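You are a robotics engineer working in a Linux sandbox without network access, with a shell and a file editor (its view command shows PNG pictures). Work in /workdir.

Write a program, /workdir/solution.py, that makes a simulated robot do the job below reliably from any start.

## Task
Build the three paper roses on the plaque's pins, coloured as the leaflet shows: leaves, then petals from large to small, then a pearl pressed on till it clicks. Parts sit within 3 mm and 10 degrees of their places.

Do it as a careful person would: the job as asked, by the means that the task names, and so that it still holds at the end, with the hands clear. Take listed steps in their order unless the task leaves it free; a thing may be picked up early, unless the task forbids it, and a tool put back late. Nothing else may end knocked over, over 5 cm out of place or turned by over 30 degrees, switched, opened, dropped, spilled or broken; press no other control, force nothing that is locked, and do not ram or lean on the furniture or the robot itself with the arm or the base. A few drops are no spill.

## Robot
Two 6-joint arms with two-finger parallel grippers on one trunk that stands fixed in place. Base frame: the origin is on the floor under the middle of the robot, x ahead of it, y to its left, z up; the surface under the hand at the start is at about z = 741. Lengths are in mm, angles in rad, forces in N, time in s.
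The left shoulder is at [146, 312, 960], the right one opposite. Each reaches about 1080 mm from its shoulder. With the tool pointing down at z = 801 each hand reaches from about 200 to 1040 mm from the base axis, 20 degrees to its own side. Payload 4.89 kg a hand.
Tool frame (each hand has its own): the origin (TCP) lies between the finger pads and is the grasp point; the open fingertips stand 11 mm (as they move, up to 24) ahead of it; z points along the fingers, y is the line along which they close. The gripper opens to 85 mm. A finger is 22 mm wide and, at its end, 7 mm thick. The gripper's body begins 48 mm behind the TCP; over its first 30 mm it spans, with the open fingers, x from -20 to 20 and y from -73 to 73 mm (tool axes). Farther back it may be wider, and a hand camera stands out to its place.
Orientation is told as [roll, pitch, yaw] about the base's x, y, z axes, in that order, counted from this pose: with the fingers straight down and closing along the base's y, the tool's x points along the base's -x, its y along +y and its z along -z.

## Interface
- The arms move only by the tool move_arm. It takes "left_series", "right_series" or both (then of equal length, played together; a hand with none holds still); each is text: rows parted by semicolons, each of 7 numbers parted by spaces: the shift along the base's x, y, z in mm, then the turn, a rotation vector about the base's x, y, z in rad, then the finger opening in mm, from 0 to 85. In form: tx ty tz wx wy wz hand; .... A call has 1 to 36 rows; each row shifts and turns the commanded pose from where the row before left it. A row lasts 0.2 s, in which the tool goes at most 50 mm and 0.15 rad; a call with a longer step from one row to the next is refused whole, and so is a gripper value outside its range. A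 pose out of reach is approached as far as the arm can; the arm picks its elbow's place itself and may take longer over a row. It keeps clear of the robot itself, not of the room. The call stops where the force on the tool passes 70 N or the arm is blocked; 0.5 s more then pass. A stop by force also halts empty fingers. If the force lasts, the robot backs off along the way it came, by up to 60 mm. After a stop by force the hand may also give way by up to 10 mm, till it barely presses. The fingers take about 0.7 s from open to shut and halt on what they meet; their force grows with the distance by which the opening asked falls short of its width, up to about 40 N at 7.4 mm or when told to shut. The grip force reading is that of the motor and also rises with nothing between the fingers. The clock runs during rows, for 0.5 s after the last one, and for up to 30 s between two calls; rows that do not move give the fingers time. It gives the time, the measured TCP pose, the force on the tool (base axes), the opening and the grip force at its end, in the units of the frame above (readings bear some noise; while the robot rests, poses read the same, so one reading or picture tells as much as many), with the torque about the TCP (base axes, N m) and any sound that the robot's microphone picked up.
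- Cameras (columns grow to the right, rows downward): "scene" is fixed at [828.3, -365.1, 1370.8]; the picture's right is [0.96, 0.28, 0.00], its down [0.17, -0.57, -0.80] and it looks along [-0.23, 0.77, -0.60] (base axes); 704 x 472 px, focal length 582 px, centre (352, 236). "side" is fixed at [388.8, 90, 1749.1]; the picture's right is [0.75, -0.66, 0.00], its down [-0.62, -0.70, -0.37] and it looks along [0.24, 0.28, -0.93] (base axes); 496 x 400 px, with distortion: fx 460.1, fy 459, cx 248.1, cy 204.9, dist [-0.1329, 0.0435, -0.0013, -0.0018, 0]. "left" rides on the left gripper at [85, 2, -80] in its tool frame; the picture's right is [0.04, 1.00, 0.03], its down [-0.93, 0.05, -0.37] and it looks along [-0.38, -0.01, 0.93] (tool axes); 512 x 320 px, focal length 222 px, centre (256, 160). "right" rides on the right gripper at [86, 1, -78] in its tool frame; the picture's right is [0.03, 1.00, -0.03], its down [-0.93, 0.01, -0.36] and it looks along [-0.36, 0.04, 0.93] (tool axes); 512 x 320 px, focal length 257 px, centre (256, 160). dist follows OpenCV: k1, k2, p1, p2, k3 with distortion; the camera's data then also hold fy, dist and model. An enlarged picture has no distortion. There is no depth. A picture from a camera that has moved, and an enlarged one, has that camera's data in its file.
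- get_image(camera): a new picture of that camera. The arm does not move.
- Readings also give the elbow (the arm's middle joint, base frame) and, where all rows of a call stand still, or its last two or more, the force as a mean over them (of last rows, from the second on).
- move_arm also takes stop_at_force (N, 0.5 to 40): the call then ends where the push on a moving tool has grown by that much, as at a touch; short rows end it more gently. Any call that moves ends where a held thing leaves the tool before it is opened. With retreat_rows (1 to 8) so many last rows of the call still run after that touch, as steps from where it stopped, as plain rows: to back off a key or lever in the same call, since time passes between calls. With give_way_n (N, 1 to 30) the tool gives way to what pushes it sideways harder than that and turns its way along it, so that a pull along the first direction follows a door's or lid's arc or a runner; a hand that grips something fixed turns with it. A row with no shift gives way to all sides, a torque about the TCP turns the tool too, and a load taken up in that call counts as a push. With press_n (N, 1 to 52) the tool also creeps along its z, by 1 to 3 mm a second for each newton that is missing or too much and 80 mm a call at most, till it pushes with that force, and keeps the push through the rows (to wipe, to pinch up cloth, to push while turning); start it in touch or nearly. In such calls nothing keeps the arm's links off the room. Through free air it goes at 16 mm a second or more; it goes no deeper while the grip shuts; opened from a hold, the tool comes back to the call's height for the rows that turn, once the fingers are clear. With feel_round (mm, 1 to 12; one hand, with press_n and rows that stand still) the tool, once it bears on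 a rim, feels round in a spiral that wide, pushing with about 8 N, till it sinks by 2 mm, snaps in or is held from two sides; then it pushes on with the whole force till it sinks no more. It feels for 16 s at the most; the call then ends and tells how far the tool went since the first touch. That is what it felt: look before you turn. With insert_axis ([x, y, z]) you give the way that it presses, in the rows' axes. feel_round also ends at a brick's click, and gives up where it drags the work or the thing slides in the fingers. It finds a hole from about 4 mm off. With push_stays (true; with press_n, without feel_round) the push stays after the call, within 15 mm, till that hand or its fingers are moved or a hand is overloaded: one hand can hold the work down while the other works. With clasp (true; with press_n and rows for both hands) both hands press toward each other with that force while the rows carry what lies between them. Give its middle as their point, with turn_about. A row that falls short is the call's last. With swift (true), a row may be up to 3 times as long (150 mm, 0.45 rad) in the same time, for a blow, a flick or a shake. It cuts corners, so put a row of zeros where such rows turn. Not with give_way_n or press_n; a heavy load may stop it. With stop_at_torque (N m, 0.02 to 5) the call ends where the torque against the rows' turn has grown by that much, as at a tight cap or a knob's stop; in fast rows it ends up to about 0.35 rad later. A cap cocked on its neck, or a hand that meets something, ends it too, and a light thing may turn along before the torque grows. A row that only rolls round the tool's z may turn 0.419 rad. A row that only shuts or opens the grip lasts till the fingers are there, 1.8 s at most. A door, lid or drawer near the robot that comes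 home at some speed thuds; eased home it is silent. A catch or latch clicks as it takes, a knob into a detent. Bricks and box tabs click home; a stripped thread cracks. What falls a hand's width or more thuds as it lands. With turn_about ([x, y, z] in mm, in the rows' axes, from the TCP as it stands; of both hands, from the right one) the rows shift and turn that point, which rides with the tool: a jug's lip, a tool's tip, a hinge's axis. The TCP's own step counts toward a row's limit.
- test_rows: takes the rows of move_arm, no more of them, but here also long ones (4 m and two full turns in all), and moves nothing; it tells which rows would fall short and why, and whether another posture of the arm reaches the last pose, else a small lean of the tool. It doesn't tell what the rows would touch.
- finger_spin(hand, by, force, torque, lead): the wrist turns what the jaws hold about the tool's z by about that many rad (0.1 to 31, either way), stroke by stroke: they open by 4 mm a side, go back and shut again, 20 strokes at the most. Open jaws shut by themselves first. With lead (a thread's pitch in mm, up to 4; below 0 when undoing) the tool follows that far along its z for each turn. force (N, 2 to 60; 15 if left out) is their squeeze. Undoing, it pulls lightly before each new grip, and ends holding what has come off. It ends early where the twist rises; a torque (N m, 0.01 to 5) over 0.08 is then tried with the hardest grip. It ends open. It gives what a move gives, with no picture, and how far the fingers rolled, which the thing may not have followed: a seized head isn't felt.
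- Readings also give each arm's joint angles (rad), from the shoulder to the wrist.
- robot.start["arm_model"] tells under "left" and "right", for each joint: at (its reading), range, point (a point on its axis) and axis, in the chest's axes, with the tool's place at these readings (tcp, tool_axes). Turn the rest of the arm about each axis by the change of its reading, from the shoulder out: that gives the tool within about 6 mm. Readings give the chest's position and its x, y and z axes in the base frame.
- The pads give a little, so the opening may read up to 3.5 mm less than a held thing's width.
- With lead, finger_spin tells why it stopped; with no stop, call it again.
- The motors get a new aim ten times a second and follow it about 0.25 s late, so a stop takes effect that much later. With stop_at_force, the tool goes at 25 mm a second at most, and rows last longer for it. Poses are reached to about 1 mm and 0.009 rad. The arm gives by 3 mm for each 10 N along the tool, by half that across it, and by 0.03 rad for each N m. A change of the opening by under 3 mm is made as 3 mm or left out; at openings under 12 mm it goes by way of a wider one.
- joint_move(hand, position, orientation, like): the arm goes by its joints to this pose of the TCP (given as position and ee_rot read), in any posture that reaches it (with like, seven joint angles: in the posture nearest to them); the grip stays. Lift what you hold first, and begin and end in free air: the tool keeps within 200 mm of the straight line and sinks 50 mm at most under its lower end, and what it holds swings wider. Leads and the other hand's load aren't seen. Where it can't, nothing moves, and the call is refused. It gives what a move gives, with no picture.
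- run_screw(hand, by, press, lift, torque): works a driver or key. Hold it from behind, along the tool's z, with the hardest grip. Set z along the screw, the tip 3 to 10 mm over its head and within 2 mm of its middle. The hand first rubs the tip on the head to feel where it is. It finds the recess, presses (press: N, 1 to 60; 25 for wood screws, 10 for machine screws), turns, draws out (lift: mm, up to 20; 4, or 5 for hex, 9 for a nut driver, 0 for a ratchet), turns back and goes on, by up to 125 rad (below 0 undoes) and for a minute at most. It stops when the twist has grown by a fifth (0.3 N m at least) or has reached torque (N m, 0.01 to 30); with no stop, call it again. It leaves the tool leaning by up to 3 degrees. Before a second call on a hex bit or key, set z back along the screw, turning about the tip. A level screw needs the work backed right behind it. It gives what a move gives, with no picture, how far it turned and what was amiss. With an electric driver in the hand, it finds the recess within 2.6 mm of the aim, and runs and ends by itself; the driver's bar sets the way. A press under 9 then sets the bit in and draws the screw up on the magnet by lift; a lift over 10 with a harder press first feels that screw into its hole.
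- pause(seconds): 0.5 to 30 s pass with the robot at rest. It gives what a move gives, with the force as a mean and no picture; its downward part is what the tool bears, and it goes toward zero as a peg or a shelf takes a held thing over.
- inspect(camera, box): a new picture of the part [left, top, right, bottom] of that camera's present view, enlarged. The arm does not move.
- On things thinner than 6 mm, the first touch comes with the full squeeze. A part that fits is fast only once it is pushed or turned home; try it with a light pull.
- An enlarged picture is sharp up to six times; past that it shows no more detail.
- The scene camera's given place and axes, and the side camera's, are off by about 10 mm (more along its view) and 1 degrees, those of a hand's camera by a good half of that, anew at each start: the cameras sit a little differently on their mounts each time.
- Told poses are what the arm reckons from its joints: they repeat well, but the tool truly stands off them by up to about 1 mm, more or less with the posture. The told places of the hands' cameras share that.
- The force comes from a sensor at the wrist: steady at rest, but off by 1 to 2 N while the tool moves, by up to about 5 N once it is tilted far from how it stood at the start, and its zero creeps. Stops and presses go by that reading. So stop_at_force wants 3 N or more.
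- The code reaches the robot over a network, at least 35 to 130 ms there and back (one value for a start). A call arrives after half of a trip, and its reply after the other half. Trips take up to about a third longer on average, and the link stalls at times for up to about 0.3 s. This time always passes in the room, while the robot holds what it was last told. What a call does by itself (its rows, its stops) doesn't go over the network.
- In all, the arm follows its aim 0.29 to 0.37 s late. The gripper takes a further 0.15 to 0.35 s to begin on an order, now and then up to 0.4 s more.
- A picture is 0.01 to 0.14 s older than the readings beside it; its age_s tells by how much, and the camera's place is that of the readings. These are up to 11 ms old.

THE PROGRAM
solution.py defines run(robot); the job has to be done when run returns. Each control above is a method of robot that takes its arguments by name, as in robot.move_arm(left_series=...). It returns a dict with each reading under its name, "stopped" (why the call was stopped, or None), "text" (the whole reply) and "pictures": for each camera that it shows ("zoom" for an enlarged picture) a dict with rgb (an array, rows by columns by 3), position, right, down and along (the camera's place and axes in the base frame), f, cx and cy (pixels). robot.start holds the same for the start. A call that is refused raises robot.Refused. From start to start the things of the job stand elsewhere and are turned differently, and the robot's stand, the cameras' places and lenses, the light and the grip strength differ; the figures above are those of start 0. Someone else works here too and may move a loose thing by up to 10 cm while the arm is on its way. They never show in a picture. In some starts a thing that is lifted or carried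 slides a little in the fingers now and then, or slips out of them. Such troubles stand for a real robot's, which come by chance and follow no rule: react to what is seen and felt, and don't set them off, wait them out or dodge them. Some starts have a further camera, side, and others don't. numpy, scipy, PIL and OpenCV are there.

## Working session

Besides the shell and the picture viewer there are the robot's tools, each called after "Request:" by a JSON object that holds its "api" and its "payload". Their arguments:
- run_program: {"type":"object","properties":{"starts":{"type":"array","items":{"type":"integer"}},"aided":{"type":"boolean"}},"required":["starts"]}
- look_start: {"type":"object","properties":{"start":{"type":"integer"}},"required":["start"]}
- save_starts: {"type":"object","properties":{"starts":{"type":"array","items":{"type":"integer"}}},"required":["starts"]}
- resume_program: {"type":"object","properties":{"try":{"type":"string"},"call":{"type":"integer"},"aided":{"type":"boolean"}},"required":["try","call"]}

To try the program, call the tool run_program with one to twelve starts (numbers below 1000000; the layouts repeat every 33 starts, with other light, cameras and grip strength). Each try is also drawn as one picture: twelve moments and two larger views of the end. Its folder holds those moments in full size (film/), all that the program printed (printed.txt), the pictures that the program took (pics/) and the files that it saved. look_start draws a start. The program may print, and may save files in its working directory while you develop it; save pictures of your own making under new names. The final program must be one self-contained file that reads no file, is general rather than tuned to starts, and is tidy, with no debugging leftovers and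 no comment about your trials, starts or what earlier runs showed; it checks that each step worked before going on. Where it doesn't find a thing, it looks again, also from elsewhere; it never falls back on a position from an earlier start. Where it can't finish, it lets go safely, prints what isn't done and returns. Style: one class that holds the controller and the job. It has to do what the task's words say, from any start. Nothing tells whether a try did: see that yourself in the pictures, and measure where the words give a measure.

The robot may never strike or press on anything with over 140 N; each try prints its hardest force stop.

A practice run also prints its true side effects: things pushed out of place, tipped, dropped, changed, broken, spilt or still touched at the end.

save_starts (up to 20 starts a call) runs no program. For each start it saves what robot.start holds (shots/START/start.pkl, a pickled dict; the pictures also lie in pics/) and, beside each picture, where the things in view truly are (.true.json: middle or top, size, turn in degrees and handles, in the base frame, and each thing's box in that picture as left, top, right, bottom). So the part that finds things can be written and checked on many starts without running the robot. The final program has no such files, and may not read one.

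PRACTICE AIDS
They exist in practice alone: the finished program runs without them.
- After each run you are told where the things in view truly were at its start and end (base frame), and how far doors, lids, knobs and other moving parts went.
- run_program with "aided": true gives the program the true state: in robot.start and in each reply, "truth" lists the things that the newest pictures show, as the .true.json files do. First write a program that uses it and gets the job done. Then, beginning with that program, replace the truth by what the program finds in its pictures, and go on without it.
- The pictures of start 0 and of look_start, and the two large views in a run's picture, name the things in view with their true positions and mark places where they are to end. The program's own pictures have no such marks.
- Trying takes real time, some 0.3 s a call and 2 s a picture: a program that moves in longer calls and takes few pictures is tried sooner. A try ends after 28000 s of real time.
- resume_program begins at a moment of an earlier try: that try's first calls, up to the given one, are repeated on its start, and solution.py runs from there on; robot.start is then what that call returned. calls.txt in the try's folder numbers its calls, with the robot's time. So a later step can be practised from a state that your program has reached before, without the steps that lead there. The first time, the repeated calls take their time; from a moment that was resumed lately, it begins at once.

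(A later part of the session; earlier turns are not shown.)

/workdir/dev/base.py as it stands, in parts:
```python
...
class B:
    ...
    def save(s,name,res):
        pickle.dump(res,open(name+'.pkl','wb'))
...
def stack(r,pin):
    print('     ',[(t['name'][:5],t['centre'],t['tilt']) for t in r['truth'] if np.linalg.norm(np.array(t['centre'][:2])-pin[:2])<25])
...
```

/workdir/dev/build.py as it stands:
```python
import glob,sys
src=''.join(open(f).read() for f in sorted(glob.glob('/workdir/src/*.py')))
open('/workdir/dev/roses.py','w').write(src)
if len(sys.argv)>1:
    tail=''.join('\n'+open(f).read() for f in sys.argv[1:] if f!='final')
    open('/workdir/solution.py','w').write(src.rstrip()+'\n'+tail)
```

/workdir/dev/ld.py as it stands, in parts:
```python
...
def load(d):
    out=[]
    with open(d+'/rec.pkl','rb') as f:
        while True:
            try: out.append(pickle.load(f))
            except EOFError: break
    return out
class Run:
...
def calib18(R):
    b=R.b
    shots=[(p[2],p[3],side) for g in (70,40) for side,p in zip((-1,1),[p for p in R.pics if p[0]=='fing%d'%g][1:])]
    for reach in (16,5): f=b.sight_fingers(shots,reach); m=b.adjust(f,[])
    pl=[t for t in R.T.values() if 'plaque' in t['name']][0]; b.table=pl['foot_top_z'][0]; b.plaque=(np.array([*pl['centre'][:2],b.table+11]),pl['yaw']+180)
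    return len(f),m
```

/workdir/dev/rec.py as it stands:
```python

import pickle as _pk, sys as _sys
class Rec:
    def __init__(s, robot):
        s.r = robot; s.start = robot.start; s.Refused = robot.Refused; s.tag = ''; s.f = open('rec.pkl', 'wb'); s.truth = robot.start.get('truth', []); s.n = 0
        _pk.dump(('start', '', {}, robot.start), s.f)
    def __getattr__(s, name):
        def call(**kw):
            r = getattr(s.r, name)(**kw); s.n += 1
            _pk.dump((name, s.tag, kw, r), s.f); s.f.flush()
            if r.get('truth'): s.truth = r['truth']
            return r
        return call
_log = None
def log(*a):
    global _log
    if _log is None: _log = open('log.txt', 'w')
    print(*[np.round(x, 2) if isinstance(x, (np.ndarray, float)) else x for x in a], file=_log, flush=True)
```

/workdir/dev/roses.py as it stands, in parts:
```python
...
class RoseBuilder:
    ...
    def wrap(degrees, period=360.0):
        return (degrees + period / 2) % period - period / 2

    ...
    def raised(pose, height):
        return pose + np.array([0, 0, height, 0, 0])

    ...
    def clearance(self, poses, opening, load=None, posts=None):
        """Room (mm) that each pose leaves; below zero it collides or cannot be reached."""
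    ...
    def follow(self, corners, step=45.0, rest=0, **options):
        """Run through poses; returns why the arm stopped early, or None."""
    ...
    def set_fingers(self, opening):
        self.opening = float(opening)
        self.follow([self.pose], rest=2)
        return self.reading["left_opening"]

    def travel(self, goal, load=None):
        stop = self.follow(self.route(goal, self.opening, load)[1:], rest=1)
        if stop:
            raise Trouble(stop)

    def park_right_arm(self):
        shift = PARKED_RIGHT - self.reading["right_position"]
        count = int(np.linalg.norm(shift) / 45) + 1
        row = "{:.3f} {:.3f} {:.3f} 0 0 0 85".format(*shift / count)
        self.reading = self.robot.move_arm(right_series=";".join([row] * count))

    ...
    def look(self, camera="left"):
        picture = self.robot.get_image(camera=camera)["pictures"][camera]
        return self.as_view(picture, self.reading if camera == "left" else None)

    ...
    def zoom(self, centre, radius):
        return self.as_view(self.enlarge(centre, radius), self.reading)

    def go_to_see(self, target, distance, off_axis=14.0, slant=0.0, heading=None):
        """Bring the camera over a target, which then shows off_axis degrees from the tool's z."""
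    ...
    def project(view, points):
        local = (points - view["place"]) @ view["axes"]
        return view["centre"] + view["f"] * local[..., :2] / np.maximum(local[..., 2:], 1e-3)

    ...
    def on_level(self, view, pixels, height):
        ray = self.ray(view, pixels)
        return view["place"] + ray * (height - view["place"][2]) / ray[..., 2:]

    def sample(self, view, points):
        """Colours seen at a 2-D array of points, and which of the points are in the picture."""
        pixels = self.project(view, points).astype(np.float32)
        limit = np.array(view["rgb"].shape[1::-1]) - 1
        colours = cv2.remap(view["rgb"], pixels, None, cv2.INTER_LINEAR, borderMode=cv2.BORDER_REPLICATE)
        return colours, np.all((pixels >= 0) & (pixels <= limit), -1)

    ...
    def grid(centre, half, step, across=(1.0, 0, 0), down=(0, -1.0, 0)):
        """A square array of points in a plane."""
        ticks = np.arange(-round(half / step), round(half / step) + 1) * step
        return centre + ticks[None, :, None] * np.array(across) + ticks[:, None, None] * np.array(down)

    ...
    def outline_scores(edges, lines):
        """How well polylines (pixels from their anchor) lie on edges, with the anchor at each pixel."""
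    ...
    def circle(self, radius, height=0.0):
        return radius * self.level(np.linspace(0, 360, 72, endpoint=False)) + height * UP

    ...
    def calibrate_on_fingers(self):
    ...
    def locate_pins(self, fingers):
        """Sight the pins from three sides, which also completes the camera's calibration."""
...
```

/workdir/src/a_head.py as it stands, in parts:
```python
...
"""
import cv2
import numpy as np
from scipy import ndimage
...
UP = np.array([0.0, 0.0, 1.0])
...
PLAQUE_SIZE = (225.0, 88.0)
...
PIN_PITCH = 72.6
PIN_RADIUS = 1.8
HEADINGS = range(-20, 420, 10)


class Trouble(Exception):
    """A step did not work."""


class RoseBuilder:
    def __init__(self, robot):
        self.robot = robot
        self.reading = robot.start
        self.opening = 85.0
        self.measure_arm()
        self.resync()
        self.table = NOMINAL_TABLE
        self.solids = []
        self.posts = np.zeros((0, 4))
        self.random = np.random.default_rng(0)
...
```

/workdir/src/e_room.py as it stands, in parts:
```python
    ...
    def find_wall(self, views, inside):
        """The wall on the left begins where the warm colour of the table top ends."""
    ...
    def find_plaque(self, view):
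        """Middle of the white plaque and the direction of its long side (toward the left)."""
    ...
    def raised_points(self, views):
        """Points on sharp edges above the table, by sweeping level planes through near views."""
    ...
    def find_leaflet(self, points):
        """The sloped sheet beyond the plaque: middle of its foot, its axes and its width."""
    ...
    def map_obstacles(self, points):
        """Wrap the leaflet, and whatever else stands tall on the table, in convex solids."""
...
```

View /tmp/m1.png

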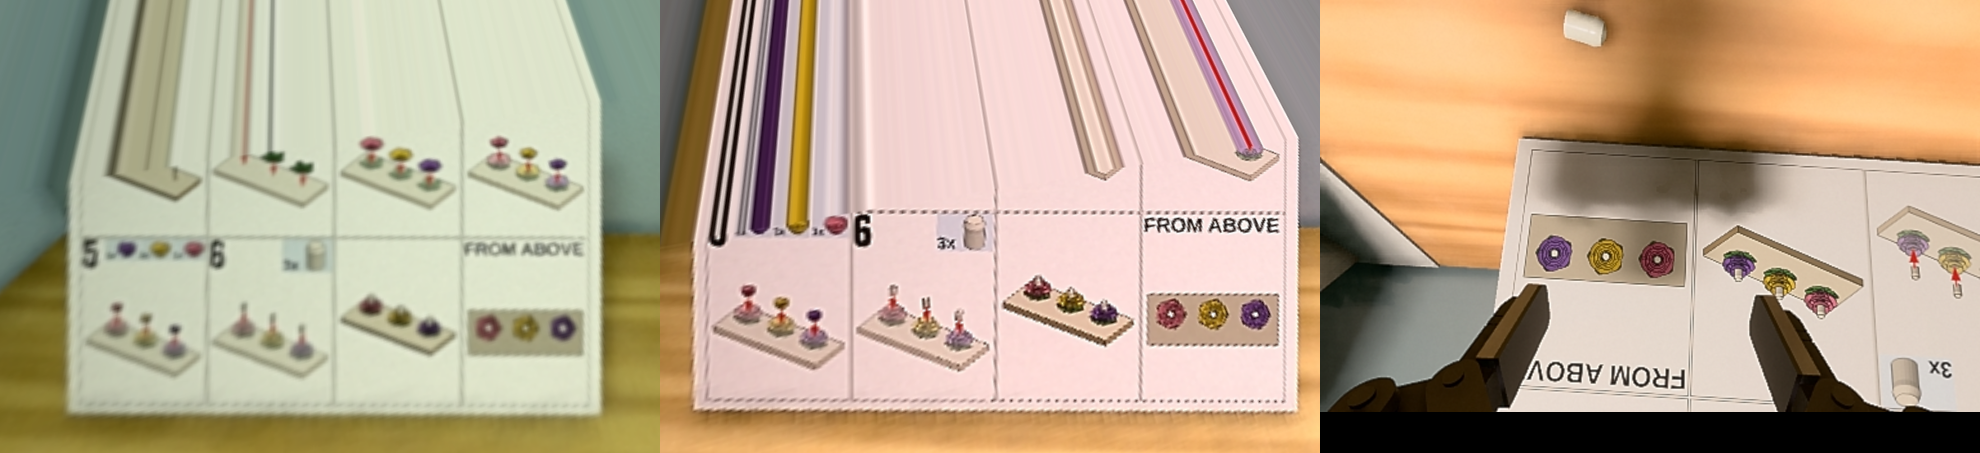

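```bash
cd /workdir && cat >> src/e_room.py <<'E'
    def read_leaflet(self, view):
        """Colours of the roses from left to right, from the panel that shows the plaque from above."""
        foot, across, upward, width = self.leaflet
        rgb, seen = self.sample(view, self.grid(foot + upward * width / 3, width / 2 + 10, 0.6, across, -upward))
        paper = cv2.morphologyEx(cv2.blur(rgb, (5, 5)), cv2.MORPH_CLOSE, np.ones((101, 1)))
        tint = (rgb + 3) / (paper + 3)
        for threshold in (0.8, 0.7, 0.88):
            ink = ndimage.binary_fill_holes(ndimage.binary_opening((tint[..., 2] < threshold) & seen, np.ones((5, 5))))
            for x, y, wide, high, area in cv2.connectedComponentsWithStats(ink.astype(np.uint8))[2][1:]:
                if not (100 < wide < 250 and 2.2 < wide / high < 2.9 and area > 0.85 * wide * high):
                    continue
                panel = tint[y:y + high, x:x + wide]
                rows, columns = np.indices((high, wide))
                ground = np.median(panel.reshape(-1, 3), 0)
                row = np.average(rows, weights=np.linalg.norm(np.minimum(panel - ground, 0), axis=2) ** 2)
                radii = [np.hypot(columns - wide * (0.5 + k * PIN_PITCH / PLAQUE_SIZE[0]), rows - row) / wide
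                         for k in (-1, 0, 1)]
                colours = [self.colour_name(np.median(panel[(r > 0.035) & (r < 0.09)], 0)) for r in radii]
                if sorted(colours) == sorted(ROSE_COLOURS):
                    middle, direction = self.plaque
                    pins_far = (self.pins[1] - middle) @ self.level(direction - 90) > 0
                    return colours if pins_far == (row < high / 2) else colours[::-1]
        return None

    def near_plaque(self, ahead, left):
        """A point of the table, told from the plaque's middle."""
        middle, direction = self.plaque
        return np.array([*middle[:2], self.table]) + [ahead, left] @ self.level([direction - 90, direction])

    def stereo_views(self):
        """Pictures from here and from two places close by."""
        views, here = [self.look()], self.pose
        for turns in ((0, 180), (90, 270)):
            poses = np.array([here + np.r_[40 * self.level(turn), 0, 0] for turn in turns])
            self.travel(poses[self.clearance(poses, self.opening).argmax()])
            views.append(self.look())
        return views

    def survey(self):
        self.park_right_arm()
        self.solids = [self.find_wall([self.look()], self.position)]
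        self.plaque = self.find_plaque(self.look("scene"))
        self.go_to_see(self.plaque[0], 400, slant=-14)
        fingers = self.calibrate_on_fingers()
        self.set_fingers(14)
        view = self.zoom(self.plaque[0], 170)
        self.plaque = self.find_plaque(view)
        self.locate_pins(fingers)
        view = self.zoom(self.plaque[0], 130)
        self.plaque = self.find_plaque(view)
        self.white = np.median(self.sample(view, self.grid(self.plaque[0], 30, 2))[0].reshape(-1, 3), 0)
        stations = []
        for ahead, left, distance, slant, heading in STATIONS:
            self.go_to_see(self.near_plaque(ahead, left), distance, slant=slant, heading=heading)
            stations.append(self.stereo_views())
        points = np.vstack([self.raised_points(views) for views in stations])
        self.leaflet = self.find_leaflet(points)
        wall = self.find_wall([views[0] for views in stations], self.plaque[0])
        self.solids = [wall, *self.map_obstacles(points)]
        foot, across, upward, width = self.leaflet
        panel = foot + width * (0.3 * across + 0.17 * upward)
        self.go_to_see(panel, 380, slant=35, heading=20)
        self.colours = self.read_leaflet(self.zoom(panel, 0.2 * width))
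        return points

E
cat > src/f_parts.py <<'E'
    # ------------------------------------------------------------------ finding parts

    @staticmethod
    def colour_name(tint):
        """Name of a colour given as shares of white."""
        hue, saturation, _ = cv2.cvtColor(np.float32([[tint]]), cv2.COLOR_RGB2HSV)[0, 0]
        if saturation < 0.25:
            return "white"
        return min(HUES, key=lambda name: abs((hue - HUES[name] + 180) % 360 - 180))

    def rim_shape(self, kind, spin):
        """Outline of a leaf ring or petal cup, told from the middle of its foot."""
        kind = KINDS[kind]
        angles = np.linspace(0, 360, 120, endpoint=False) + 1.5
        notch = abs(self.wrap(angles * kind.petals)) / 180
        radii = kind.radius - kind.notch * notch ** kind.roundness
        return [self.scale * (radii[:, None] * self.level(angles + spin) + (kind.height - 1) * UP)]

    def pearl_shape(self, eye, foot, axis):
        """Outline, seen from the eye, of a pearl whose dome points along the axis."""
        sides = np.linalg.svd(axis[None])[2][1:]
        ring = self.circle(1)[::2, :2] @ sides
        middle = UP * (PEARL_LENGTH / 2 if abs(axis[2]) > 0.7 else 6.1)
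        body = self.scale * np.vstack([middle + (along - PEARL_LENGTH / 2) * axis + radius * ring
                                       for along, radius in PEARL_PROFILE])
        outline = body[ConvexHull(body @ np.linalg.svd((foot - eye)[None])[2][1:].T).vertices]
        outline = np.vstack([outline, outline[0]])
        way = np.r_[0, np.cumsum(np.linalg.norm(np.diff(outline, axis=0), axis=1))]
        return [np.stack([np.interp(np.linspace(0, way[-1], 80), way, c) for c in outline.T], 1)]

    def lying_axis(self, direction):
        return self.level(direction) * np.cos(np.radians(PEARL_SLOPE)) + UP * np.sin(np.radians(PEARL_SLOPE))

    def spot(self, view, centre, half, step=0.7):
        """All parts that a picture shows in a square of the table."""
        plane = self.table + 9
        points = self.grid(np.array([*centre[:2], plane]), half, step)
        rgb, seen = self.sample(view, points)
        edges = self.edges(rgb, 1.3) * ndimage.binary_erosion(seen, iterations=4)
        open_table = seen.copy()
        for faces in self.solids:
            coarse = (points[::8, ::8] @ faces[:, :3].T + faces[:, 3]).max(2).astype(np.float32)
            open_table &= cv2.resize(coarse, seen.shape) > -12
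        found = []
        for name, kind in KINDS.items():
            if name == "pearl":
                axes = [UP, *(self.lying_axis(turn) for turn in range(0, 360, 20))]
                shapes = [self.pearl_shape(view["place"], centre, axis) for axis in axes]
            else:
                count = int(kind.notch) + 1
                shapes = [self.rim_shape(name, 360 / kind.petals * k / count) for k in range(count)]
            slant = (centre - view["place"]) / (centre - view["place"])[2]
            level = 6.5 if name == "pearl" else kind.height - 1
            scores = np.max([self.outline_scores(edges, [(line - (line[:, 2:] - level) * slant)[:, :2] * [1, -1] / step
                                                         for line in shape]) for shape in shapes], 0)
            peaks = (scores == ndimage.maximum_filter(scores, 15)) & (scores > 0.25) & open_table
            for row, column in np.argwhere(peaks):
                pixel = self.project(view, points[row, column])
                place = self.on_level(view, pixel, self.table + level)
                inside, outside = (self.ring_colour(view, place, kind.radius * np.array(span))
                                   for span in ((0.3, 0.7), (1.3, 1.9)))
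                found.append((scores[row, column], name, np.array([*place[:2], self.table]), inside, outside))
        return found

    def ring_colour(self, view, centre, span):
        rings = np.array([centre + self.circle(radius)[::3] for radius in np.linspace(*span, 5)])
        return np.median(self.sample(view, rings)[0].reshape(-1, 3), 0) + 2

E
python3 - <<'E'
p='/workdir/src/a_head.py'; s=open(p).read()
s=s.replace("import cv2\n","from collections import namedtuple\n\nimport cv2\n")
s=s.replace("HEADINGS = range(-20, 420, 10)\n",'''HEADINGS = range(-20, 420, 10)
# Where the camera looks for the stereo map: ahead of and left of the plaque, distance, slant, heading.
STATIONS = ((270, 60, 470, 35, 30), (250, -170, 470, 35, 25), (150, -330, 420, 15, 20),
            (-60, -280, 410, -14, 180), (-60, -60, 410, -14, 180))

Kind = namedtuple("Kind", "width height radius petals notch roundness")
KINDS = {"leaf": Kind(53.0, 9.0, 25.5, 5, 8.1, 1.2),
         "large": Kind(48.0, 12.0, 23.0, 6, 2.2, 2.5),
         "medium": Kind(37.0, 13.0, 17.3, 5, 1.4, 2.0),
         "small": Kind(26.0, 13.0, 11.8, 4, 0.6, 2.0),
         "pearl": Kind(12.6, 13.0, 7.0, 0, 0.0, 0.0)}
PEARL_LENGTH = 18.0
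PEARL_PROFILE = ((0.0, 5.65), (10.0, 5.75), (12.8, 6.3), (16.3, 4.9), (18.0, 0.0))
PEARL_SLOPE = 3.0
HUES = {"pink": 345, "yellow": 48, "purple": 272, "green": 115}
ROSE_COLOURS = ("pink", "yellow", "purple")
''')
open(p,'w').write(s)
E
cat > dev/t_collect.py <<'E'

def run(robot):
    robot = Rec(robot); b = RoseBuilder(robot)
    robot.tag = 'survey'
    P = b.survey(); np.save('P.npy', P.astype(np.float32))
    log('mount', b.mount_shift, Rotation.from_matrix(b.mount_turn).as_rotvec() * 57.3, 'table', b.table, 'scale', round(b.scale, 3), b.colours, 'white', b.white)
    for i, (u, v_) in enumerate([(1, -1), (1, 0), (1, 1), (0, 1), (-1, 1), (-1, 0), (-1, -1), (0, -1), (0, 0)]):
        robot.tag = 'tile%d' % i; t = b.near_plaque(180 * u, 180 * v_)
        b.go_to_see(t, 360); v = b.zoom(t, 120)
    pl = [t for t in robot.truth if 'plaque' in t['name']][0]; d = pl['yaw'] + 180
    log('truth', pl['size'], pl['foot_top_z'], 'plaque', b.plaque[0][:2] - pl['centre'][:2], 'pins', ((b.pins - pl['centre']) @ b.level([d - 90, d]).T).ravel(), b.pins[0, 2])
    _pk.dump({k: v for k, v in b.__dict__.items() if k != 'robot'}, open('state.pkl', 'wb'))
    T = {tuple(t['centre']): t for t in robot.start['truth'] if 'pearl' in t['name']}
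    b.set_fingers(24)
    for t in T.values():
        robot.tag = 'pearl'; c = np.array(t['centre'])
        b.go_to_see(c, 200, off_axis=24); b.zoom(c, 25)
    b.follow([b.raised(b.pose, 30)])
E
python3 dev/build.py dev/rec.py dev/t_collect.py; cat > /tmp/t7.py <<'E'
import sys; sys.path.insert(0,'/workdir/dev')
from ld import *
for s in (1,3,7,16):
    R=Run(f'/workdir/runs/018_start{s}'); b=R.b; calib18(R)
    P=np.load(f'/tmp/P{s}.npy'); b.leaflet=foot,ac,up,w=b.find_leaflet(P); b.solids=b.map_obstacles(P); b.pins=np.array([b.near_plaque(9,0)]*3)
    print(b.read_leaflet(R.views('st2')[0]))
v=R.views('tile0')[0]; t=time.time(); print([(round(float(f[0]),2),f[1]) for f in b.spot(v,b.on_level(v,[256,160],b.table),170)],time.time()-t)
E
python3 /tmp/t7.py
```

```text
['pink', 'yellow', 'purple']
['pink', 'yellow', 'purple']
['pink', 'yellow', 'purple']
['pink', 'yellow', 'purple']
[(0.28, 'leaf'), (0.5, 'medium'), (0.59, 'small'), (0.34, 'small'), (0.3, 'pearl'), (0.37, 'pearl'), (0.27, 'pearl'), (0.41, 'pearl'), (0.28, 'pearl'), (0.35, 'pearl'), (0.27, 'pearl'), (0.28, 'pearl'), (0.36, 'pearl'), (0.29, 'pearl'), (0.61, 'pearl'), (0.49, 'pearl'), (0.68, 'pearl'), (0.36, 'pearl')] 0.7009010314941406
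```

Request:
{"api": "run_program", "payload": {"starts": [3,5,7,9,10,12,17,19,20,22,24,30], "aided": true}}

```text
start 3: the program ran to its end; ended at 92 s after 83 calls; force stops 0; side effects: none; picture: runs/019_start3/film.png
truly, at the start (base frame, mm): leaf ring middle [405.0, 283.0, 739.0], turned -43.0 degrees; leaf ring middle [584.0, 549.0, 739.0], turned -93.0 degrees; leaf ring middle [359.0, 439.0, 739.0], turned -136.0 degrees; large petal cup middle [787.0, 300.0, 740.0], turned 92.0 degrees; large petal cup middle [443.0, 398.0, 740.0], turned -44.0 degrees; large petal cup middle [708.0, 299.0, 740.0], turned -144.0 degrees; medium petal cup middle [671.0, 534.0, 740.0], turned -166.0 degrees; medium petal cup middle [718.0, 468.0, 740.0], turned 140.0 degrees; medium petal cup middle [617.0, 34.0, 740.0], turned -100.0 degrees; small petal cup middle [511.0, 463.0, 741.0], turned -26.0 degrees; small petal cup middle [725.0, 186.0, 741.0], turned -10.0 degrees; small petal cup middle [397.0, 169.0, 741.0], turned 37.0 degrees; pearl stud middle [532.0, 66.0, 740.0], turned 158.0 degrees; pearl stud middle [791.0, 168.0, 740.0], turned 147.0 degrees; pearl stud middle [709.0, 62.0, 740.0], turned 18.0 degrees; short shop wall middle [610.0, -55.0, 776.0], turned -93.0 degrees
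truly, at the end (base frame, mm): leaf ring middle [405.0, 283.0, 739.0], turned -43.0 degrees; leaf ring middle [584.0, 549.0, 739.0], turned -93.0 degrees; leaf ring middle [359.0, 439.0, 739.0], turned -136.0 degrees; large petal cup middle [787.0, 300.0, 740.0], turned 92.0 degrees; large petal cup middle [443.0, 398.0, 740.0], turned -44.0 degrees; large petal cup middle [708.0, 299.0, 740.0], turned -144.0 degrees; medium petal cup middle [671.0, 534.0, 740.0], turned -166.0 degrees; medium petal cup middle [718.0, 468.0, 740.0], turned 140.0 degrees; medium petal cup middle [617.0, 34.0, 740.0], turned -100.0 degrees; small petal cup middle [511.0, 463.0, 741.0], turned -26.0 degrees; small petal cup middle [725.0, 186.0, 741.0], turned -10.0 degrees; small petal cup middle [397.0, 169.0, 741.0], turned 37.0 degrees; pearl stud middle [532.0, 66.0, 740.0], turned 158.0 degrees; pearl stud middle [791.0, 168.0, 740.0], turned 147.0 degrees; pearl stud middle [709.0, 62.0, 740.0], turned 18.0 degrees; gate panel middle [652.0, -62.0, 776.0], turned -93.0 degrees

start 5: the program ran to its end; ended at 91 s after 83 calls; force stops 0; side effects: none; picture: runs/019_start5/film.png
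truly, at the start (base frame, mm): leaf ring middle [595.0, 186.0, 741.0], turned 101.0 degrees; leaf ring middle [899.0, 326.0, 741.0], turned -48.0 degrees; leaf ring middle [909.0, -74.0, 741.0], turned -138.0 degrees; large petal cup middle [616.0, 287.0, 742.0], turned 160.0 degrees; large petal cup middle [758.0, -72.0, 742.0], turned 109.0 degrees; large petal cup middle [802.0, 351.0, 742.0], turned 112.0 degrees; medium petal cup middle [723.0, 376.0, 743.0], turned 125.0 degrees; medium petal cup middle [578.0, 47.0, 743.0], turned -40.0 degrees; medium petal cup middle [671.0, 344.0, 743.0], turned 77.0 degrees; small petal cup middle [852.0, -84.0, 743.0], turned -180.0 degrees; small petal cup middle [869.0, 235.0, 743.0], turned 33.0 degrees; small petal cup middle [822.0, 116.0, 743.0], turned -80.0 degrees; pearl stud middle [823.0, -36.0, 743.0], turned -60.0 degrees; pearl stud middle [690.0, -6.0, 743.0], turned 132.0 degrees; pearl stud middle [652.0, 118.0, 743.0], turned 74.0 degrees; short shop wall middle [736.0, -201.0, 779.0], turned -130.0 degrees
truly, at the end (base frame, mm): leaf ring middle [595.0, 186.0, 741.0], turned 101.0 degrees; leaf ring middle [899.0, 326.0, 741.0], turned -48.0 degrees; leaf ring middle [909.0, -74.0, 741.0], turned -138.0 degrees; large petal cup middle [616.0, 287.0, 742.0], turned 160.0 degrees; large petal cup middle [758.0, -72.0, 742.0], turned 109.0 degrees; large petal cup middle [802.0, 351.0, 742.0], turned 112.0 degrees; medium petal cup middle [723.0, 376.0, 743.0], turned 125.0 degrees; medium petal cup middle [578.0, 47.0, 743.0], turned -40.0 degrees; medium petal cup middle [671.0, 344.0, 743.0], turned 77.0 degrees; small petal cup middle [852.0, -84.0, 743.0], turned -180.0 degrees; small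 petal cup middle [869.0, 235.0, 743.0], turned 33.0 degrees; small petal cup middle [822.0, 116.0, 743.0], turned -80.0 degrees; pearl stud middle [823.0, -36.0, 743.0], turned -60.0 degrees; pearl stud middle [690.0, -6.0, 743.0], turned 132.0 degrees; pearl stud middle [652.0, 118.0, 743.0], turned 74.0 degrees; door plaque middle [733.0, 155.0, 757.0], turned -101.0 degrees

start 7: the program ran to its end; ended at 95 s after 83 calls; force stops 0; side effects: none; picture: runs/019_start7/film.png
truly, at the start (base frame, mm): leaf ring middle [956.0, 123.0, 744.0], turned -152.0 degrees; leaf ring middle [596.0, 202.0, 744.0], turned 122.0 degrees; leaf ring middle [663.0, 244.0, 744.0], turned 7.0 degrees; large petal cup middle [613.0, 344.0, 745.0], turned -6.0 degrees; large petal cup middle [601.0, 513.0, 745.0], turned -139.0 degrees; large petal cup middle [646.0, 565.0, 745.0], turned 136.0 degrees; medium petal cup middle [903.0, 209.0, 746.0], turned -96.0 degrees; medium petal cup middle [923.0, 276.0, 746.0], turned -171.0 degrees; medium petal cup middle [655.0, 653.0, 746.0], turned 60.0 degrees; small petal cup middle [886.0, 457.0, 746.0], turned -42.0 degrees; small petal cup middle [722.0, 187.0, 746.0], turned -178.0 degrees; small petal cup middle [911.0, 656.0, 746.0], turned -100.0 degrees; pearl stud middle [837.0, 590.0, 745.0], turned 90.0 degrees; pearl stud middle [852.0, 425.0, 745.0], turned -6.0 degrees; pearl stud middle [940.0, 396.0, 745.0], turned 165.0 degrees; short shop wall middle [745.0, 35.0, 783.0], turned -42.0 degrees
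truly, at the end (base frame, mm): leaf ring middle [956.0, 123.0, 744.0], turned -152.0 degrees; leaf ring middle [596.0, 202.0, 744.0], turned 122.0 degrees; leaf ring middle [663.0, 244.0, 744.0], turned 7.0 degrees; large petal cup middle [613.0, 344.0, 745.0], turned -6.0 degrees; large petal cup middle [601.0, 513.0, 745.0], turned -139.0 degrees; large petal cup middle [646.0, 565.0, 745.0], turned 136.0 degrees; medium petal cup middle [903.0, 209.0, 746.0], turned -96.0 degrees; medium petal cup middle [923.0, 276.0, 746.0], turned -171.0 degrees; medium petal cup middle [655.0, 653.0, 746.0], turned 60.0 degrees; small petal cup middle [886.0, 457.0, 746.0], turned -42.0 degrees; small petal cup middle [722.0, 187.0, 746.0], turned -178.0 degrees; small petal cup middle [911.0, 656.0, 746.0], turned -100.0 degrees; pearl stud middle [837.0, 590.0, 745.0], turned 90.0 degrees; pearl stud middle [852.0, 425.0, 745.0], turned -6.0 degrees; pearl stud middle [940.0, 396.0, 745.0], turned 165.0 degrees; door plaque middle [751.0, 415.0, 760.0], turned -90.0 degrees

start 9: the program ran to its end; ended at 93 s after 83 calls; force stops 0; side effects: none; picture: runs/019_start9/film.png
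truly, at the start (base frame, mm): leaf ring middle [824.0, 111.0, 750.0], turned 25.0 degrees; leaf ring middle [654.0, -9.0, 750.0], turned -34.0 degrees; leaf ring middle [900.0, 142.0, 750.0], turned 168.0 degrees; large petal cup middle [808.0, 382.0, 751.0], turned -167.0 degrees; large petal cup middle [718.0, 464.0, 751.0], turned -108.0 degrees; large petal cup middle [606.0, 192.0, 751.0], turned 6.0 degrees; medium petal cup middle [816.0, 233.0, 752.0], turned -70.0 degrees; medium petal cup middle [946.0, 380.0, 752.0], turned 175.0 degrees; medium petal cup middle [714.0, 389.0, 752.0], turned -174.0 degrees; small petal cup middle [795.0, 191.0, 752.0], turned -143.0 degrees; small petal cup middle [760.0, -26.0, 752.0], turned 175.0 degrees; small petal cup middle [920.0, 195.0, 752.0], turned -68.0 degrees; pearl stud middle [919.0, -40.0, 752.0], turned -2.0 degrees; pearl stud middle [642.0, 360.0, 752.0], turned 96.0 degrees; pearl stud middle [739.0, 13.0, 752.0], turned -23.0 degrees; street lamp middle [641.0, -211.0, 791.0], turned -87.0 degrees
truly, at the end (base frame, mm): leaf ring middle [824.0, 111.0, 750.0], turned 25.0 degrees; leaf ring middle [654.0, -9.0, 750.0], turned -34.0 degrees; leaf ring middle [900.0, 142.0, 750.0], turned 168.0 degrees; large petal cup middle [808.0, 382.0, 751.0], turned -167.0 degrees; large petal cup middle [718.0, 464.0, 751.0], turned -108.0 degrees; large petal cup middle [606.0, 192.0, 751.0], turned 6.0 degrees; medium petal cup middle [816.0, 233.0, 752.0], turned -70.0 degrees; medium petal cup middle [946.0, 380.0, 752.0], turned 175.0 degrees; medium petal cup middle [714.0, 389.0, 752.0], turned -174.0 degrees; small petal cup middle [795.0, 191.0, 752.0], turned -143.0 degrees; small petal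 cup middle [760.0, -26.0, 752.0], turned 175.0 degrees; small petal cup middle [920.0, 195.0, 752.0], turned -68.0 degrees; pearl stud middle [919.0, -40.0, 752.0], turned -2.0 degrees; pearl stud middle [642.0, 360.0, 752.0], turned 96.0 degrees; pearl stud middle [739.0, 13.0, 752.0], turned -23.0 degrees; short shop wall middle [681.0, -122.0, 788.0], turned -87.0 degrees

start 10: the program ran to its end; ended at 95 s after 83 calls; force stops 0; side effects: none; picture: runs/019_start10/film.png
truly, at the start (base frame, mm): leaf ring middle [937.0, 428.0, 743.0], turned -150.0 degrees; leaf ring middle [908.0, 194.0, 743.0], turned 79.0 degrees; leaf ring middle [860.0, 12.0, 743.0], turned -65.0 degrees; large petal cup middle [580.0, 102.0, 745.0], turned 19.0 degrees; large petal cup middle [771.0, 424.0, 745.0], turned -35.0 degrees; large petal cup middle [702.0, 37.0, 745.0], turned 79.0 degrees; medium petal cup middle [983.0, 203.0, 745.0], turned -175.0 degrees; medium petal cup middle [572.0, 292.0, 745.0], turned 149.0 degrees; medium petal cup middle [664.0, 301.0, 745.0], turned -173.0 degrees; small petal cup middle [1054.0, 394.0, 745.0], turned 40.0 degrees; small petal cup middle [476.0, 41.0, 745.0], turned -92.0 degrees; small petal cup middle [956.0, 306.0, 745.0], turned 172.0 degrees; pearl stud middle [854.0, 69.0, 745.0], turned 106.0 degrees; pearl stud middle [833.0, 151.0, 745.0], turned 145.0 degrees; pearl stud middle [916.0, 81.0, 745.0], turned 123.0 degrees; street lamp middle [675.0, -121.0, 787.0], turned -124.0 degrees
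truly, at the end (base frame, mm): leaf ring middle [937.0, 428.0, 743.0], turned -150.0 degrees; leaf ring middle [908.0, 194.0, 743.0], turned 79.0 degrees; leaf ring middle [860.0, 12.0, 743.0], turned -65.0 degrees; large petal cup middle [580.0, 102.0, 745.0], turned 19.0 degrees; large petal cup middle [771.0, 424.0, 745.0], turned -35.0 degrees; large petal cup middle [702.0, 37.0, 745.0], turned 79.0 degrees; medium petal cup middle [983.0, 203.0, 745.0], turned -175.0 degrees; medium petal cup middle [572.0, 292.0, 745.0], turned 149.0 degrees; medium petal cup middle [664.0, 301.0, 745.0], turned -173.0 degrees; small petal cup middle [1054.0, 394.0, 745.0], turned 40.0 degrees; small petal cup middle [476.0, 41.0, 745.0], turned -92.0 degrees; small petal cup middle [956.0, 306.0, 745.0], turned 172.0 degrees; pearl stud middle [854.0, 69.0, 745.0], turned 106.0 degrees; pearl stud middle [833.0, 151.0, 745.0], turned 145.0 degrees; pearl stud middle [916.0, 81.0, 745.0], turned 123.0 degrees; short shop wall middle [764.0, -71.0, 784.0], turned -124.0 degrees

start 12: the program crashed; ended at 14 s after 12 calls; force stops 0; side effects: none; picture: runs/019_start12/film.png
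truly, at the start (base frame, mm): leaf ring middle [901.0, 311.0, 742.0], turned 114.0 degrees; leaf ring middle [574.0, 16.0, 742.0], turned -62.0 degrees; leaf ring middle [813.0, -30.0, 742.0], turned 107.0 degrees; large petal cup middle [842.0, 359.0, 744.0], turned 45.0 degrees; large petal cup middle [789.0, 253.0, 744.0], turned -2.0 degrees; large petal cup middle [518.0, 489.0, 744.0], turned -105.0 degrees; medium petal cup middle [910.0, 476.0, 744.0], turned 66.0 degrees; medium petal cup middle [550.0, 185.0, 744.0], turned 39.0 degrees; medium petal cup middle [728.0, 44.0, 744.0], turned 95.0 degrees; small petal cup middle [493.0, 361.0, 744.0], turned -176.0 degrees; small petal cup middle [795.0, 177.0, 744.0], turned 47.0 degrees; small petal cup middle [629.0, 79.0, 744.0], turned 106.0 degrees; pearl stud middle [670.0, 464.0, 744.0], turned -140.0 degrees; pearl stud middle [485.0, 252.0, 744.0], turned 12.0 degrees; pearl stud middle [831.0, 116.0, 744.0], turned 47.0 degrees; short shop wall middle [642.0, -92.0, 782.0], turned -106.0 degrees
truly, at the end (base frame, mm): leaf ring middle [901.0, 311.0, 742.0], turned 114.0 degrees; leaf ring middle [574.0, 16.0, 742.0], turned -62.0 degrees; leaf ring middle [813.0, -30.0, 742.0], turned 107.0 degrees; large petal cup middle [842.0, 359.0, 744.0], turned 45.0 degrees; large petal cup middle [789.0, 253.0, 744.0], turned -2.0 degrees; large petal cup middle [518.0, 489.0, 744.0], turned -105.0 degrees; medium petal cup middle [910.0, 476.0, 744.0], turned 66.0 degrees; medium petal cup middle [550.0, 185.0, 744.0], turned 39.0 degrees; medium petal cup middle [728.0, 44.0, 744.0], turned 95.0 degrees; small petal cup middle [493.0, 361.0, 744.0], turned -176.0 degrees; small petal cup middle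 [795.0, 177.0, 744.0], turned 47.0 degrees; small petal cup middle [629.0, 79.0, 744.0], turned 106.0 degrees; pearl stud middle [670.0, 464.0, 744.0], turned -140.0 degrees; pearl stud middle [485.0, 252.0, 744.0], turned 12.0 degrees; pearl stud middle [831.0, 116.0, 744.0], turned 47.0 degrees; door plaque middle [675.0, 266.0, 759.0], turned -99.0 degrees
Traceback (most recent call last):
  File "solution.py", line 772, in run
    P = b.survey(); np.save('P.npy', P.astype(np.float32))
  File "solution.py", line 663, in survey
    self.locate_pins(fingers)
    ~~~~~~~~~~~~~~~~^^^^^^^^^
  File "solution.py", line 466, in locate_pins
    middle, direction = self.plaque
    ^^^^^^^^^^^^^^^^^
TypeError: cannot unpack non-iterable NoneType object

start 17: the program ran to its end; ended at 99 s after 83 calls; force stops 0; side effects: none; picture: runs/019_start17/film.png
truly, at the start (base frame, mm): leaf ring middle [749.0, -69.0, 735.0], turned 142.0 degrees; leaf ring middle [907.0, 327.0, 735.0], turned -9.0 degrees; leaf ring middle [863.0, -161.0, 735.0], turned 74.0 degrees; large petal cup middle [875.0, 164.0, 736.0], turned -132.0 degrees; large petal cup middle [519.0, 90.0, 736.0], turned 117.0 degrees; large petal cup middle [780.0, 430.0, 736.0], turned 15.0 degrees; medium petal cup middle [570.0, 367.0, 736.0], turned 91.0 degrees; medium petal cup middle [609.0, 130.0, 736.0], turned 135.0 degrees; medium petal cup middle [669.0, 360.0, 736.0], turned -118.0 degrees; small petal cup middle [812.0, 232.0, 737.0], turned 91.0 degrees; small petal cup middle [771.0, 324.0, 737.0], turned 7.0 degrees; small petal cup middle [937.0, 179.0, 737.0], turned 73.0 degrees; pearl stud middle [920.0, 6.0, 736.0], turned 12.0 degrees; pearl stud middle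 [623.0, 67.0, 736.0], turned -85.0 degrees; pearl stud middle [791.0, -38.0, 736.0], turned 54.0 degrees; short shop wall middle [650.0, -177.0, 778.0], turned -103.0 degrees
truly, at the end (base frame, mm): leaf ring middle [749.0, -69.0, 735.0], turned 142.0 degrees; leaf ring middle [907.0, 327.0, 735.0], turned -9.0 degrees; leaf ring middle [863.0, -161.0, 735.0], turned 74.0 degrees; large petal cup middle [875.0, 164.0, 736.0], turned -132.0 degrees; large petal cup middle [519.0, 90.0, 736.0], turned 117.0 degrees; large petal cup middle [780.0, 430.0, 736.0], turned 15.0 degrees; medium petal cup middle [570.0, 367.0, 736.0], turned 91.0 degrees; medium petal cup middle [609.0, 130.0, 736.0], turned 135.0 degrees; medium petal cup middle [669.0, 360.0, 736.0], turned -118.0 degrees; small petal cup middle [812.0, 232.0, 737.0], turned 91.0 degrees; small petal cup middle [771.0, 324.0, 737.0], turned 7.0 degrees; small petal cup middle [937.0, 179.0, 737.0], turned 73.0 degrees; pearl stud middle [920.0, 6.0, 736.0], turned 12.0 degrees; pearl stud middle [623.0, 67.0, 736.0], turned -85.0 degrees; pearl stud middle [791.0, -38.0, 736.0], turned 54.0 degrees; gate panel middle [696.0, -193.0, 778.0], turned -103.0 degrees

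start 19: the program ran to its end; ended at 94 s after 83 calls; force stops 0; side effects: none; picture: runs/019_start19/film.png
truly, at the start (base frame, mm): leaf ring middle [956.0, 359.0, 740.0], turned -8.0 degrees; leaf ring middle [918.0, -119.0, 740.0], turned 67.0 degrees; leaf ring middle [578.0, 0.0, 740.0], turned 13.0 degrees; large petal cup middle [800.0, 323.0, 742.0], turned 66.0 degrees; large petal cup middle [947.0, 270.0, 742.0], turned -179.0 degrees; large petal cup middle [669.0, 132.0, 742.0], turned 98.0 degrees; medium petal cup middle [654.0, 20.0, 742.0], turned 32.0 degrees; medium petal cup middle [959.0, -37.0, 742.0], turned 50.0 degrees; medium petal cup middle [791.0, -92.0, 742.0], turned 129.0 degrees; small petal cup middle [872.0, 327.0, 742.0], turned -106.0 degrees; small petal cup middle [568.0, 71.0, 742.0], turned -57.0 degrees; small petal cup middle [875.0, 61.0, 742.0], turned 84.0 degrees; pearl stud middle [979.0, 134.0, 742.0], turned 128.0 degrees; pearl stud middle [1042.0, 223.0, 742.0], turned -115.0 degrees; pearl stud middle [920.0, 166.0, 742.0], turned -15.0 degrees; shop sign middle [733.0, -198.0, 757.0], turned -118.0 degrees
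truly, at the end (base frame, mm): leaf ring middle [956.0, 359.0, 740.0], turned -8.0 degrees; leaf ring middle [918.0, -119.0, 740.0], turned 67.0 degrees; leaf ring middle [578.0, 0.0, 740.0], turned 13.0 degrees; large petal cup middle [800.0, 323.0, 742.0], turned 66.0 degrees; large petal cup middle [947.0, 270.0, 742.0], turned -179.0 degrees; large petal cup middle [669.0, 132.0, 742.0], turned 98.0 degrees; medium petal cup middle [654.0, 20.0, 742.0], turned 32.0 degrees; medium petal cup middle [959.0, -37.0, 742.0], turned 50.0 degrees; medium petal cup middle [791.0, -92.0, 742.0], turned 129.0 degrees; small petal cup middle [872.0, 327.0, 742.0], turned -106.0 degrees; small petal cup middle [568.0, 71.0, 742.0], turned -57.0 degrees; small petal cup middle [875.0, 61.0, 742.0], turned 84.0 degrees; pearl stud middle [979.0, 134.0, 742.0], turned 128.0 degrees; pearl stud middle [1042.0, 223.0, 742.0], turned -115.0 degrees; pearl stud middle [920.0, 166.0, 742.0], turned -15.0 degrees; door plaque middle [809.0, 150.0, 757.0], turned -103.0 degrees

start 20: the program crashed; ended at 11 s after 12 calls; force stops 0; side effects: none; picture: runs/019_start20/film.png
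truly, at the start (base frame, mm): leaf ring middle [760.0, 324.0, 736.0], turned 99.0 degrees; leaf ring middle [628.0, 303.0, 736.0], turned -96.0 degrees; leaf ring middle [889.0, -149.0, 736.0], turned 63.0 degrees; large petal cup middle [509.0, -21.0, 738.0], turned -90.0 degrees; large petal cup middle [785.0, -31.0, 738.0], turned -134.0 degrees; large petal cup middle [509.0, 275.0, 738.0], turned -117.0 degrees; medium petal cup middle [903.0, 87.0, 738.0], turned 107.0 degrees; medium petal cup middle [896.0, 333.0, 738.0], turned 129.0 degrees; medium petal cup middle [861.0, 288.0, 738.0], turned -168.0 degrees; small petal cup middle [867.0, 208.0, 738.0], turned -136.0 degrees; small petal cup middle [682.0, -78.0, 738.0], turned -30.0 degrees; small petal cup middle [623.0, 125.0, 738.0], turned -71.0 degrees; pearl stud middle [856.0, 392.0, 738.0], turned -18.0 degrees; pearl stud middle [1038.0, 265.0, 738.0], turned 58.0 degrees; pearl stud middle [905.0, -32.0, 738.0], turned 64.0 degrees; short shop wall middle [682.0, -178.0, 777.0], turned -86.0 degrees
truly, at the end (base frame, mm): leaf ring middle [760.0, 324.0, 736.0], turned 99.0 degrees; leaf ring middle [628.0, 303.0, 736.0], turned -96.0 degrees; leaf ring middle [889.0, -149.0, 736.0], turned 63.0 degrees; large petal cup middle [509.0, -21.0, 738.0], turned -90.0 degrees; large petal cup middle [785.0, -31.0, 738.0], turned -134.0 degrees; large petal cup middle [509.0, 275.0, 738.0], turned -117.0 degrees; medium petal cup middle [903.0, 87.0, 738.0], turned 107.0 degrees; medium petal cup middle [896.0, 333.0, 738.0], turned 129.0 degrees; medium petal cup middle [861.0, 288.0, 738.0], turned -168.0 degrees; small petal cup middle [867.0, 208.0, 738.0], turned -136.0 degrees; small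 petal cup middle [682.0, -78.0, 738.0], turned -30.0 degrees; small petal cup middle [623.0, 125.0, 738.0], turned -71.0 degrees; pearl stud middle [856.0, 392.0, 738.0], turned -18.0 degrees; pearl stud middle [1038.0, 265.0, 738.0], turned 58.0 degrees; pearl stud middle [905.0, -32.0, 738.0], turned 64.0 degrees; door plaque middle [752.0, 162.0, 753.0], turned -101.0 degrees
Traceback (most recent call last):
  File "solution.py", line 772, in run
    P = b.survey(); np.save('P.npy', P.astype(np.float32))
  File "solution.py", line 663, in survey
    self.locate_pins(fingers)
    ~~~~~~~~~~~~~~~~^^^^^^^^^
  File "solution.py", line 466, in locate_pins
    middle, direction = self.plaque
    ^^^^^^^^^^^^^^^^^
TypeError: cannot unpack non-iterable NoneType object

start 22: the program crashed; ended at 11 s after 12 calls; force stops 0; side effects: none; picture: runs/019_start22/film.png
truly, at the start (base frame, mm): leaf ring middle [720.0, 518.0, 742.0], turned 71.0 degrees; leaf ring middle [544.0, 546.0, 742.0], turned 175.0 degrees; leaf ring middle [432.0, 463.0, 742.0], turned 75.0 degrees; large petal cup middle [805.0, 238.0, 744.0], turned -161.0 degrees; large petal cup middle [364.0, 190.0, 744.0], turned 29.0 degrees; large petal cup middle [711.0, 270.0, 744.0], turned 179.0 degrees; medium petal cup middle [449.0, 203.0, 744.0], turned 78.0 degrees; medium petal cup middle [665.0, 402.0, 744.0], turned 82.0 degrees; medium petal cup middle [619.0, 242.0, 744.0], turned 88.0 degrees; small petal cup middle [388.0, 610.0, 744.0], turned -113.0 degrees; small petal cup middle [368.0, 370.0, 744.0], turned 5.0 degrees; small petal cup middle [494.0, 361.0, 744.0], turned 126.0 degrees; pearl stud middle [816.0, 389.0, 744.0], turned -93.0 degrees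; pearl stud middle [557.0, 210.0, 744.0], turned 93.0 degrees; pearl stud middle [644.0, 482.0, 744.0], turned 96.0 degrees; street lamp middle [586.0, 62.0, 786.0], turned -113.0 degrees
truly, at the end (base frame, mm): leaf ring middle [720.0, 518.0, 742.0], turned 71.0 degrees; leaf ring middle [544.0, 546.0, 742.0], turned 175.0 degrees; leaf ring middle [432.0, 463.0, 742.0], turned 75.0 degrees; large petal cup middle [805.0, 238.0, 744.0], turned -161.0 degrees; large petal cup middle [364.0, 190.0, 744.0], turned 29.0 degrees; large petal cup middle [711.0, 270.0, 744.0], turned 179.0 degrees; medium petal cup middle [449.0, 203.0, 744.0], turned 78.0 degrees; medium petal cup middle [665.0, 402.0, 744.0], turned 82.0 degrees; medium petal cup middle [619.0, 242.0, 744.0], turned 88.0 degrees; small petal cup middle [388.0, 610.0, 744.0], turned -113.0 degrees; small petal cup middle [368.0, 370.0, 744.0], turned 5.0 degrees; small petal cup middle [494.0, 361.0, 744.0], turned 126.0 degrees; pearl stud middle [816.0, 389.0, 744.0], turned -93.0 degrees; pearl stud middle [557.0, 210.0, 744.0], turned 93.0 degrees; pearl stud middle [644.0, 482.0, 744.0], turned 96.0 degrees; door plaque middle [574.0, 389.0, 760.0], turned -83.0 degrees
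Traceback (most recent call last):
  File "solution.py", line 772, in run
    P = b.survey(); np.save('P.npy', P.astype(np.float32))
  File "solution.py", line 663, in survey
    self.locate_pins(fingers)
    ~~~~~~~~~~~~~~~~^^^^^^^^^
  File "solution.py", line 466, in locate_pins
    middle, direction = self.plaque
    ^^^^^^^^^^^^^^^^^
TypeError: cannot unpack non-iterable NoneType object

start 24: the program crashed; ended at 4 s after 3 calls; force stops 0; side effects: none; picture: runs/019_start24/film.png
truly, at the start (base frame, mm): leaf ring middle [515.0, 321.0, 736.0], turned 177.0 degrees; leaf ring middle [785.0, 724.0, 736.0], turned 115.0 degrees; leaf ring middle [390.0, 583.0, 736.0], turned 79.0 degrees; large petal cup middle [699.0, 466.0, 737.0], turned -8.0 degrees; large petal cup middle [452.0, 165.0, 737.0], turned 11.0 degrees; large petal cup middle [598.0, 690.0, 737.0], turned -4.0 degrees; medium petal cup middle [674.0, 315.0, 738.0], turned -63.0 degrees; medium petal cup middle [448.0, 441.0, 738.0], turned 163.0 degrees; medium petal cup middle [719.0, 690.0, 738.0], turned 28.0 degrees; small petal cup middle [714.0, 549.0, 738.0], turned -91.0 degrees; small petal cup middle [783.0, 496.0, 738.0], turned 178.0 degrees; small petal cup middle [751.0, 635.0, 738.0], turned -168.0 degrees; pearl stud middle [829.0, 335.0, 738.0], turned 15.0 degrees; pearl stud middle [746.0, 240.0, 738.0], turned -126.0 degrees; pearl stud middle [445.0, 630.0, 738.0], turned 32.0 degrees; street lamp middle [644.0, 14.0, 781.0], turned -83.0 degrees
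truly, at the end (base frame, mm): leaf ring middle [515.0, 321.0, 736.0], turned 177.0 degrees; leaf ring middle [785.0, 724.0, 736.0], turned 115.0 degrees; leaf ring middle [390.0, 583.0, 736.0], turned 79.0 degrees; large petal cup middle [699.0, 466.0, 737.0], turned -8.0 degrees; large petal cup middle [452.0, 165.0, 737.0], turned 11.0 degrees; large petal cup middle [598.0, 690.0, 737.0], turned -4.0 degrees; medium petal cup middle [674.0, 315.0, 738.0], turned -63.0 degrees; medium petal cup middle [448.0, 441.0, 738.0], turned 163.0 degrees; medium petal cup middle [719.0, 690.0, 738.0], turned 28.0 degrees; small petal cup middle [714.0, 549.0, 738.0], turned -91.0 degrees; small petal cup middle [783.0, 496.0, 738.0], turned 178.0 degrees; small petal cup middle [751.0, 635.0, 738.0], turned -168.0 degrees; pearl stud middle [829.0, 335.0, 738.0], turned 15.0 degrees; pearl stud middle [746.0, 240.0, 738.0], turned -126.0 degrees; pearl stud middle [445.0, 630.0, 738.0], turned 32.0 degrees; door plaque middle [599.0, 471.0, 753.0], turned -83.0 degrees
Traceback (most recent call last):
  File "solution.py", line 772, in run
    P = b.survey(); np.save('P.npy', P.astype(np.float32))
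  File "solution.py", line 658, in survey
    self.go_to_see(self.plaque[0], 400, slant=-14)
                   ~~~~~~~~~~~^^^
TypeError: 'NoneType' object is not subscriptable

start 30: the program crashed; ended at 11 s after 12 calls; force stops 0; side effects: none; picture: runs/019_start30/film.png
truly, at the start (base frame, mm): leaf ring middle [978.0, 308.0, 735.0], turned -73.0 degrees; leaf ring middle [957.0, 129.0, 735.0], turned -88.0 degrees; leaf ring middle [641.0, 321.0, 735.0], turned 86.0 degrees; large petal cup middle [863.0, 399.0, 736.0], turned 3.0 degrees; large petal cup middle [787.0, 424.0, 736.0], turned -50.0 degrees; large petal cup middle [838.0, 206.0, 736.0], turned -179.0 degrees; medium petal cup middle [760.0, -1.0, 737.0], turned 70.0 degrees; medium petal cup middle [908.0, -14.0, 737.0], turned -5.0 degrees; medium petal cup middle [1009.0, 429.0, 737.0], turned -51.0 degrees; small petal cup middle [917.0, 205.0, 737.0], turned 19.0 degrees; small petal cup middle [636.0, 86.0, 737.0], turned 102.0 degrees; small petal cup middle [674.0, 198.0, 737.0], turned -165.0 degrees; pearl stud middle [875.0, 41.0, 737.0], turned 45.0 degrees; pearl stud middle [838.0, 79.0, 737.0], turned -149.0 degrees; pearl stud middle [761.0, 374.0, 737.0], turned -89.0 degrees; street lamp middle [623.0, -207.0, 779.0], turned -106.0 degrees
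truly, at the end (base frame, mm): leaf ring middle [978.0, 308.0, 735.0], turned -73.0 degrees; leaf ring middle [957.0, 129.0, 735.0], turned -88.0 degrees; leaf ring middle [641.0, 321.0, 735.0], turned 86.0 degrees; large petal cup middle [863.0, 399.0, 736.0], turned 3.0 degrees; large petal cup middle [787.0, 424.0, 736.0], turned -50.0 degrees; large petal cup middle [838.0, 206.0, 736.0], turned -179.0 degrees; medium petal cup middle [760.0, -1.0, 737.0], turned 70.0 degrees; medium petal cup middle [908.0, -14.0, 737.0], turned -5.0 degrees; medium petal cup middle [1009.0, 429.0, 737.0], turned -51.0 degrees; small petal cup middle [917.0, 205.0, 737.0], turned 19.0 degrees; small petal cup middle [636.0, 86.0, 737.0], turned 102.0 degrees; small petal cup middle [674.0, 198.0, 737.0], turned -165.0 degrees; pearl stud middle [875.0, 41.0, 737.0], turned 45.0 degrees; pearl stud middle [838.0, 79.0, 737.0], turned -149.0 degrees; pearl stud middle [761.0, 374.0, 737.0], turned -89.0 degrees; door plaque middle [746.0, 207.0, 751.0], turned -96.0 degrees
Traceback (most recent call last):
  File "solution.py", line 772, in run
    P = b.survey(); np.save('P.npy', P.astype(np.float32))
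  File "solution.py", line 663, in survey
    self.locate_pins(fingers)
    ~~~~~~~~~~~~~~~~^^^^^^^^^
  File "solution.py", line 466, in locate_pins
    middle, direction = self.plaque
    ^^^^^^^^^^^^^^^^^
TypeError: cannot unpack non-iterable NoneType object
```

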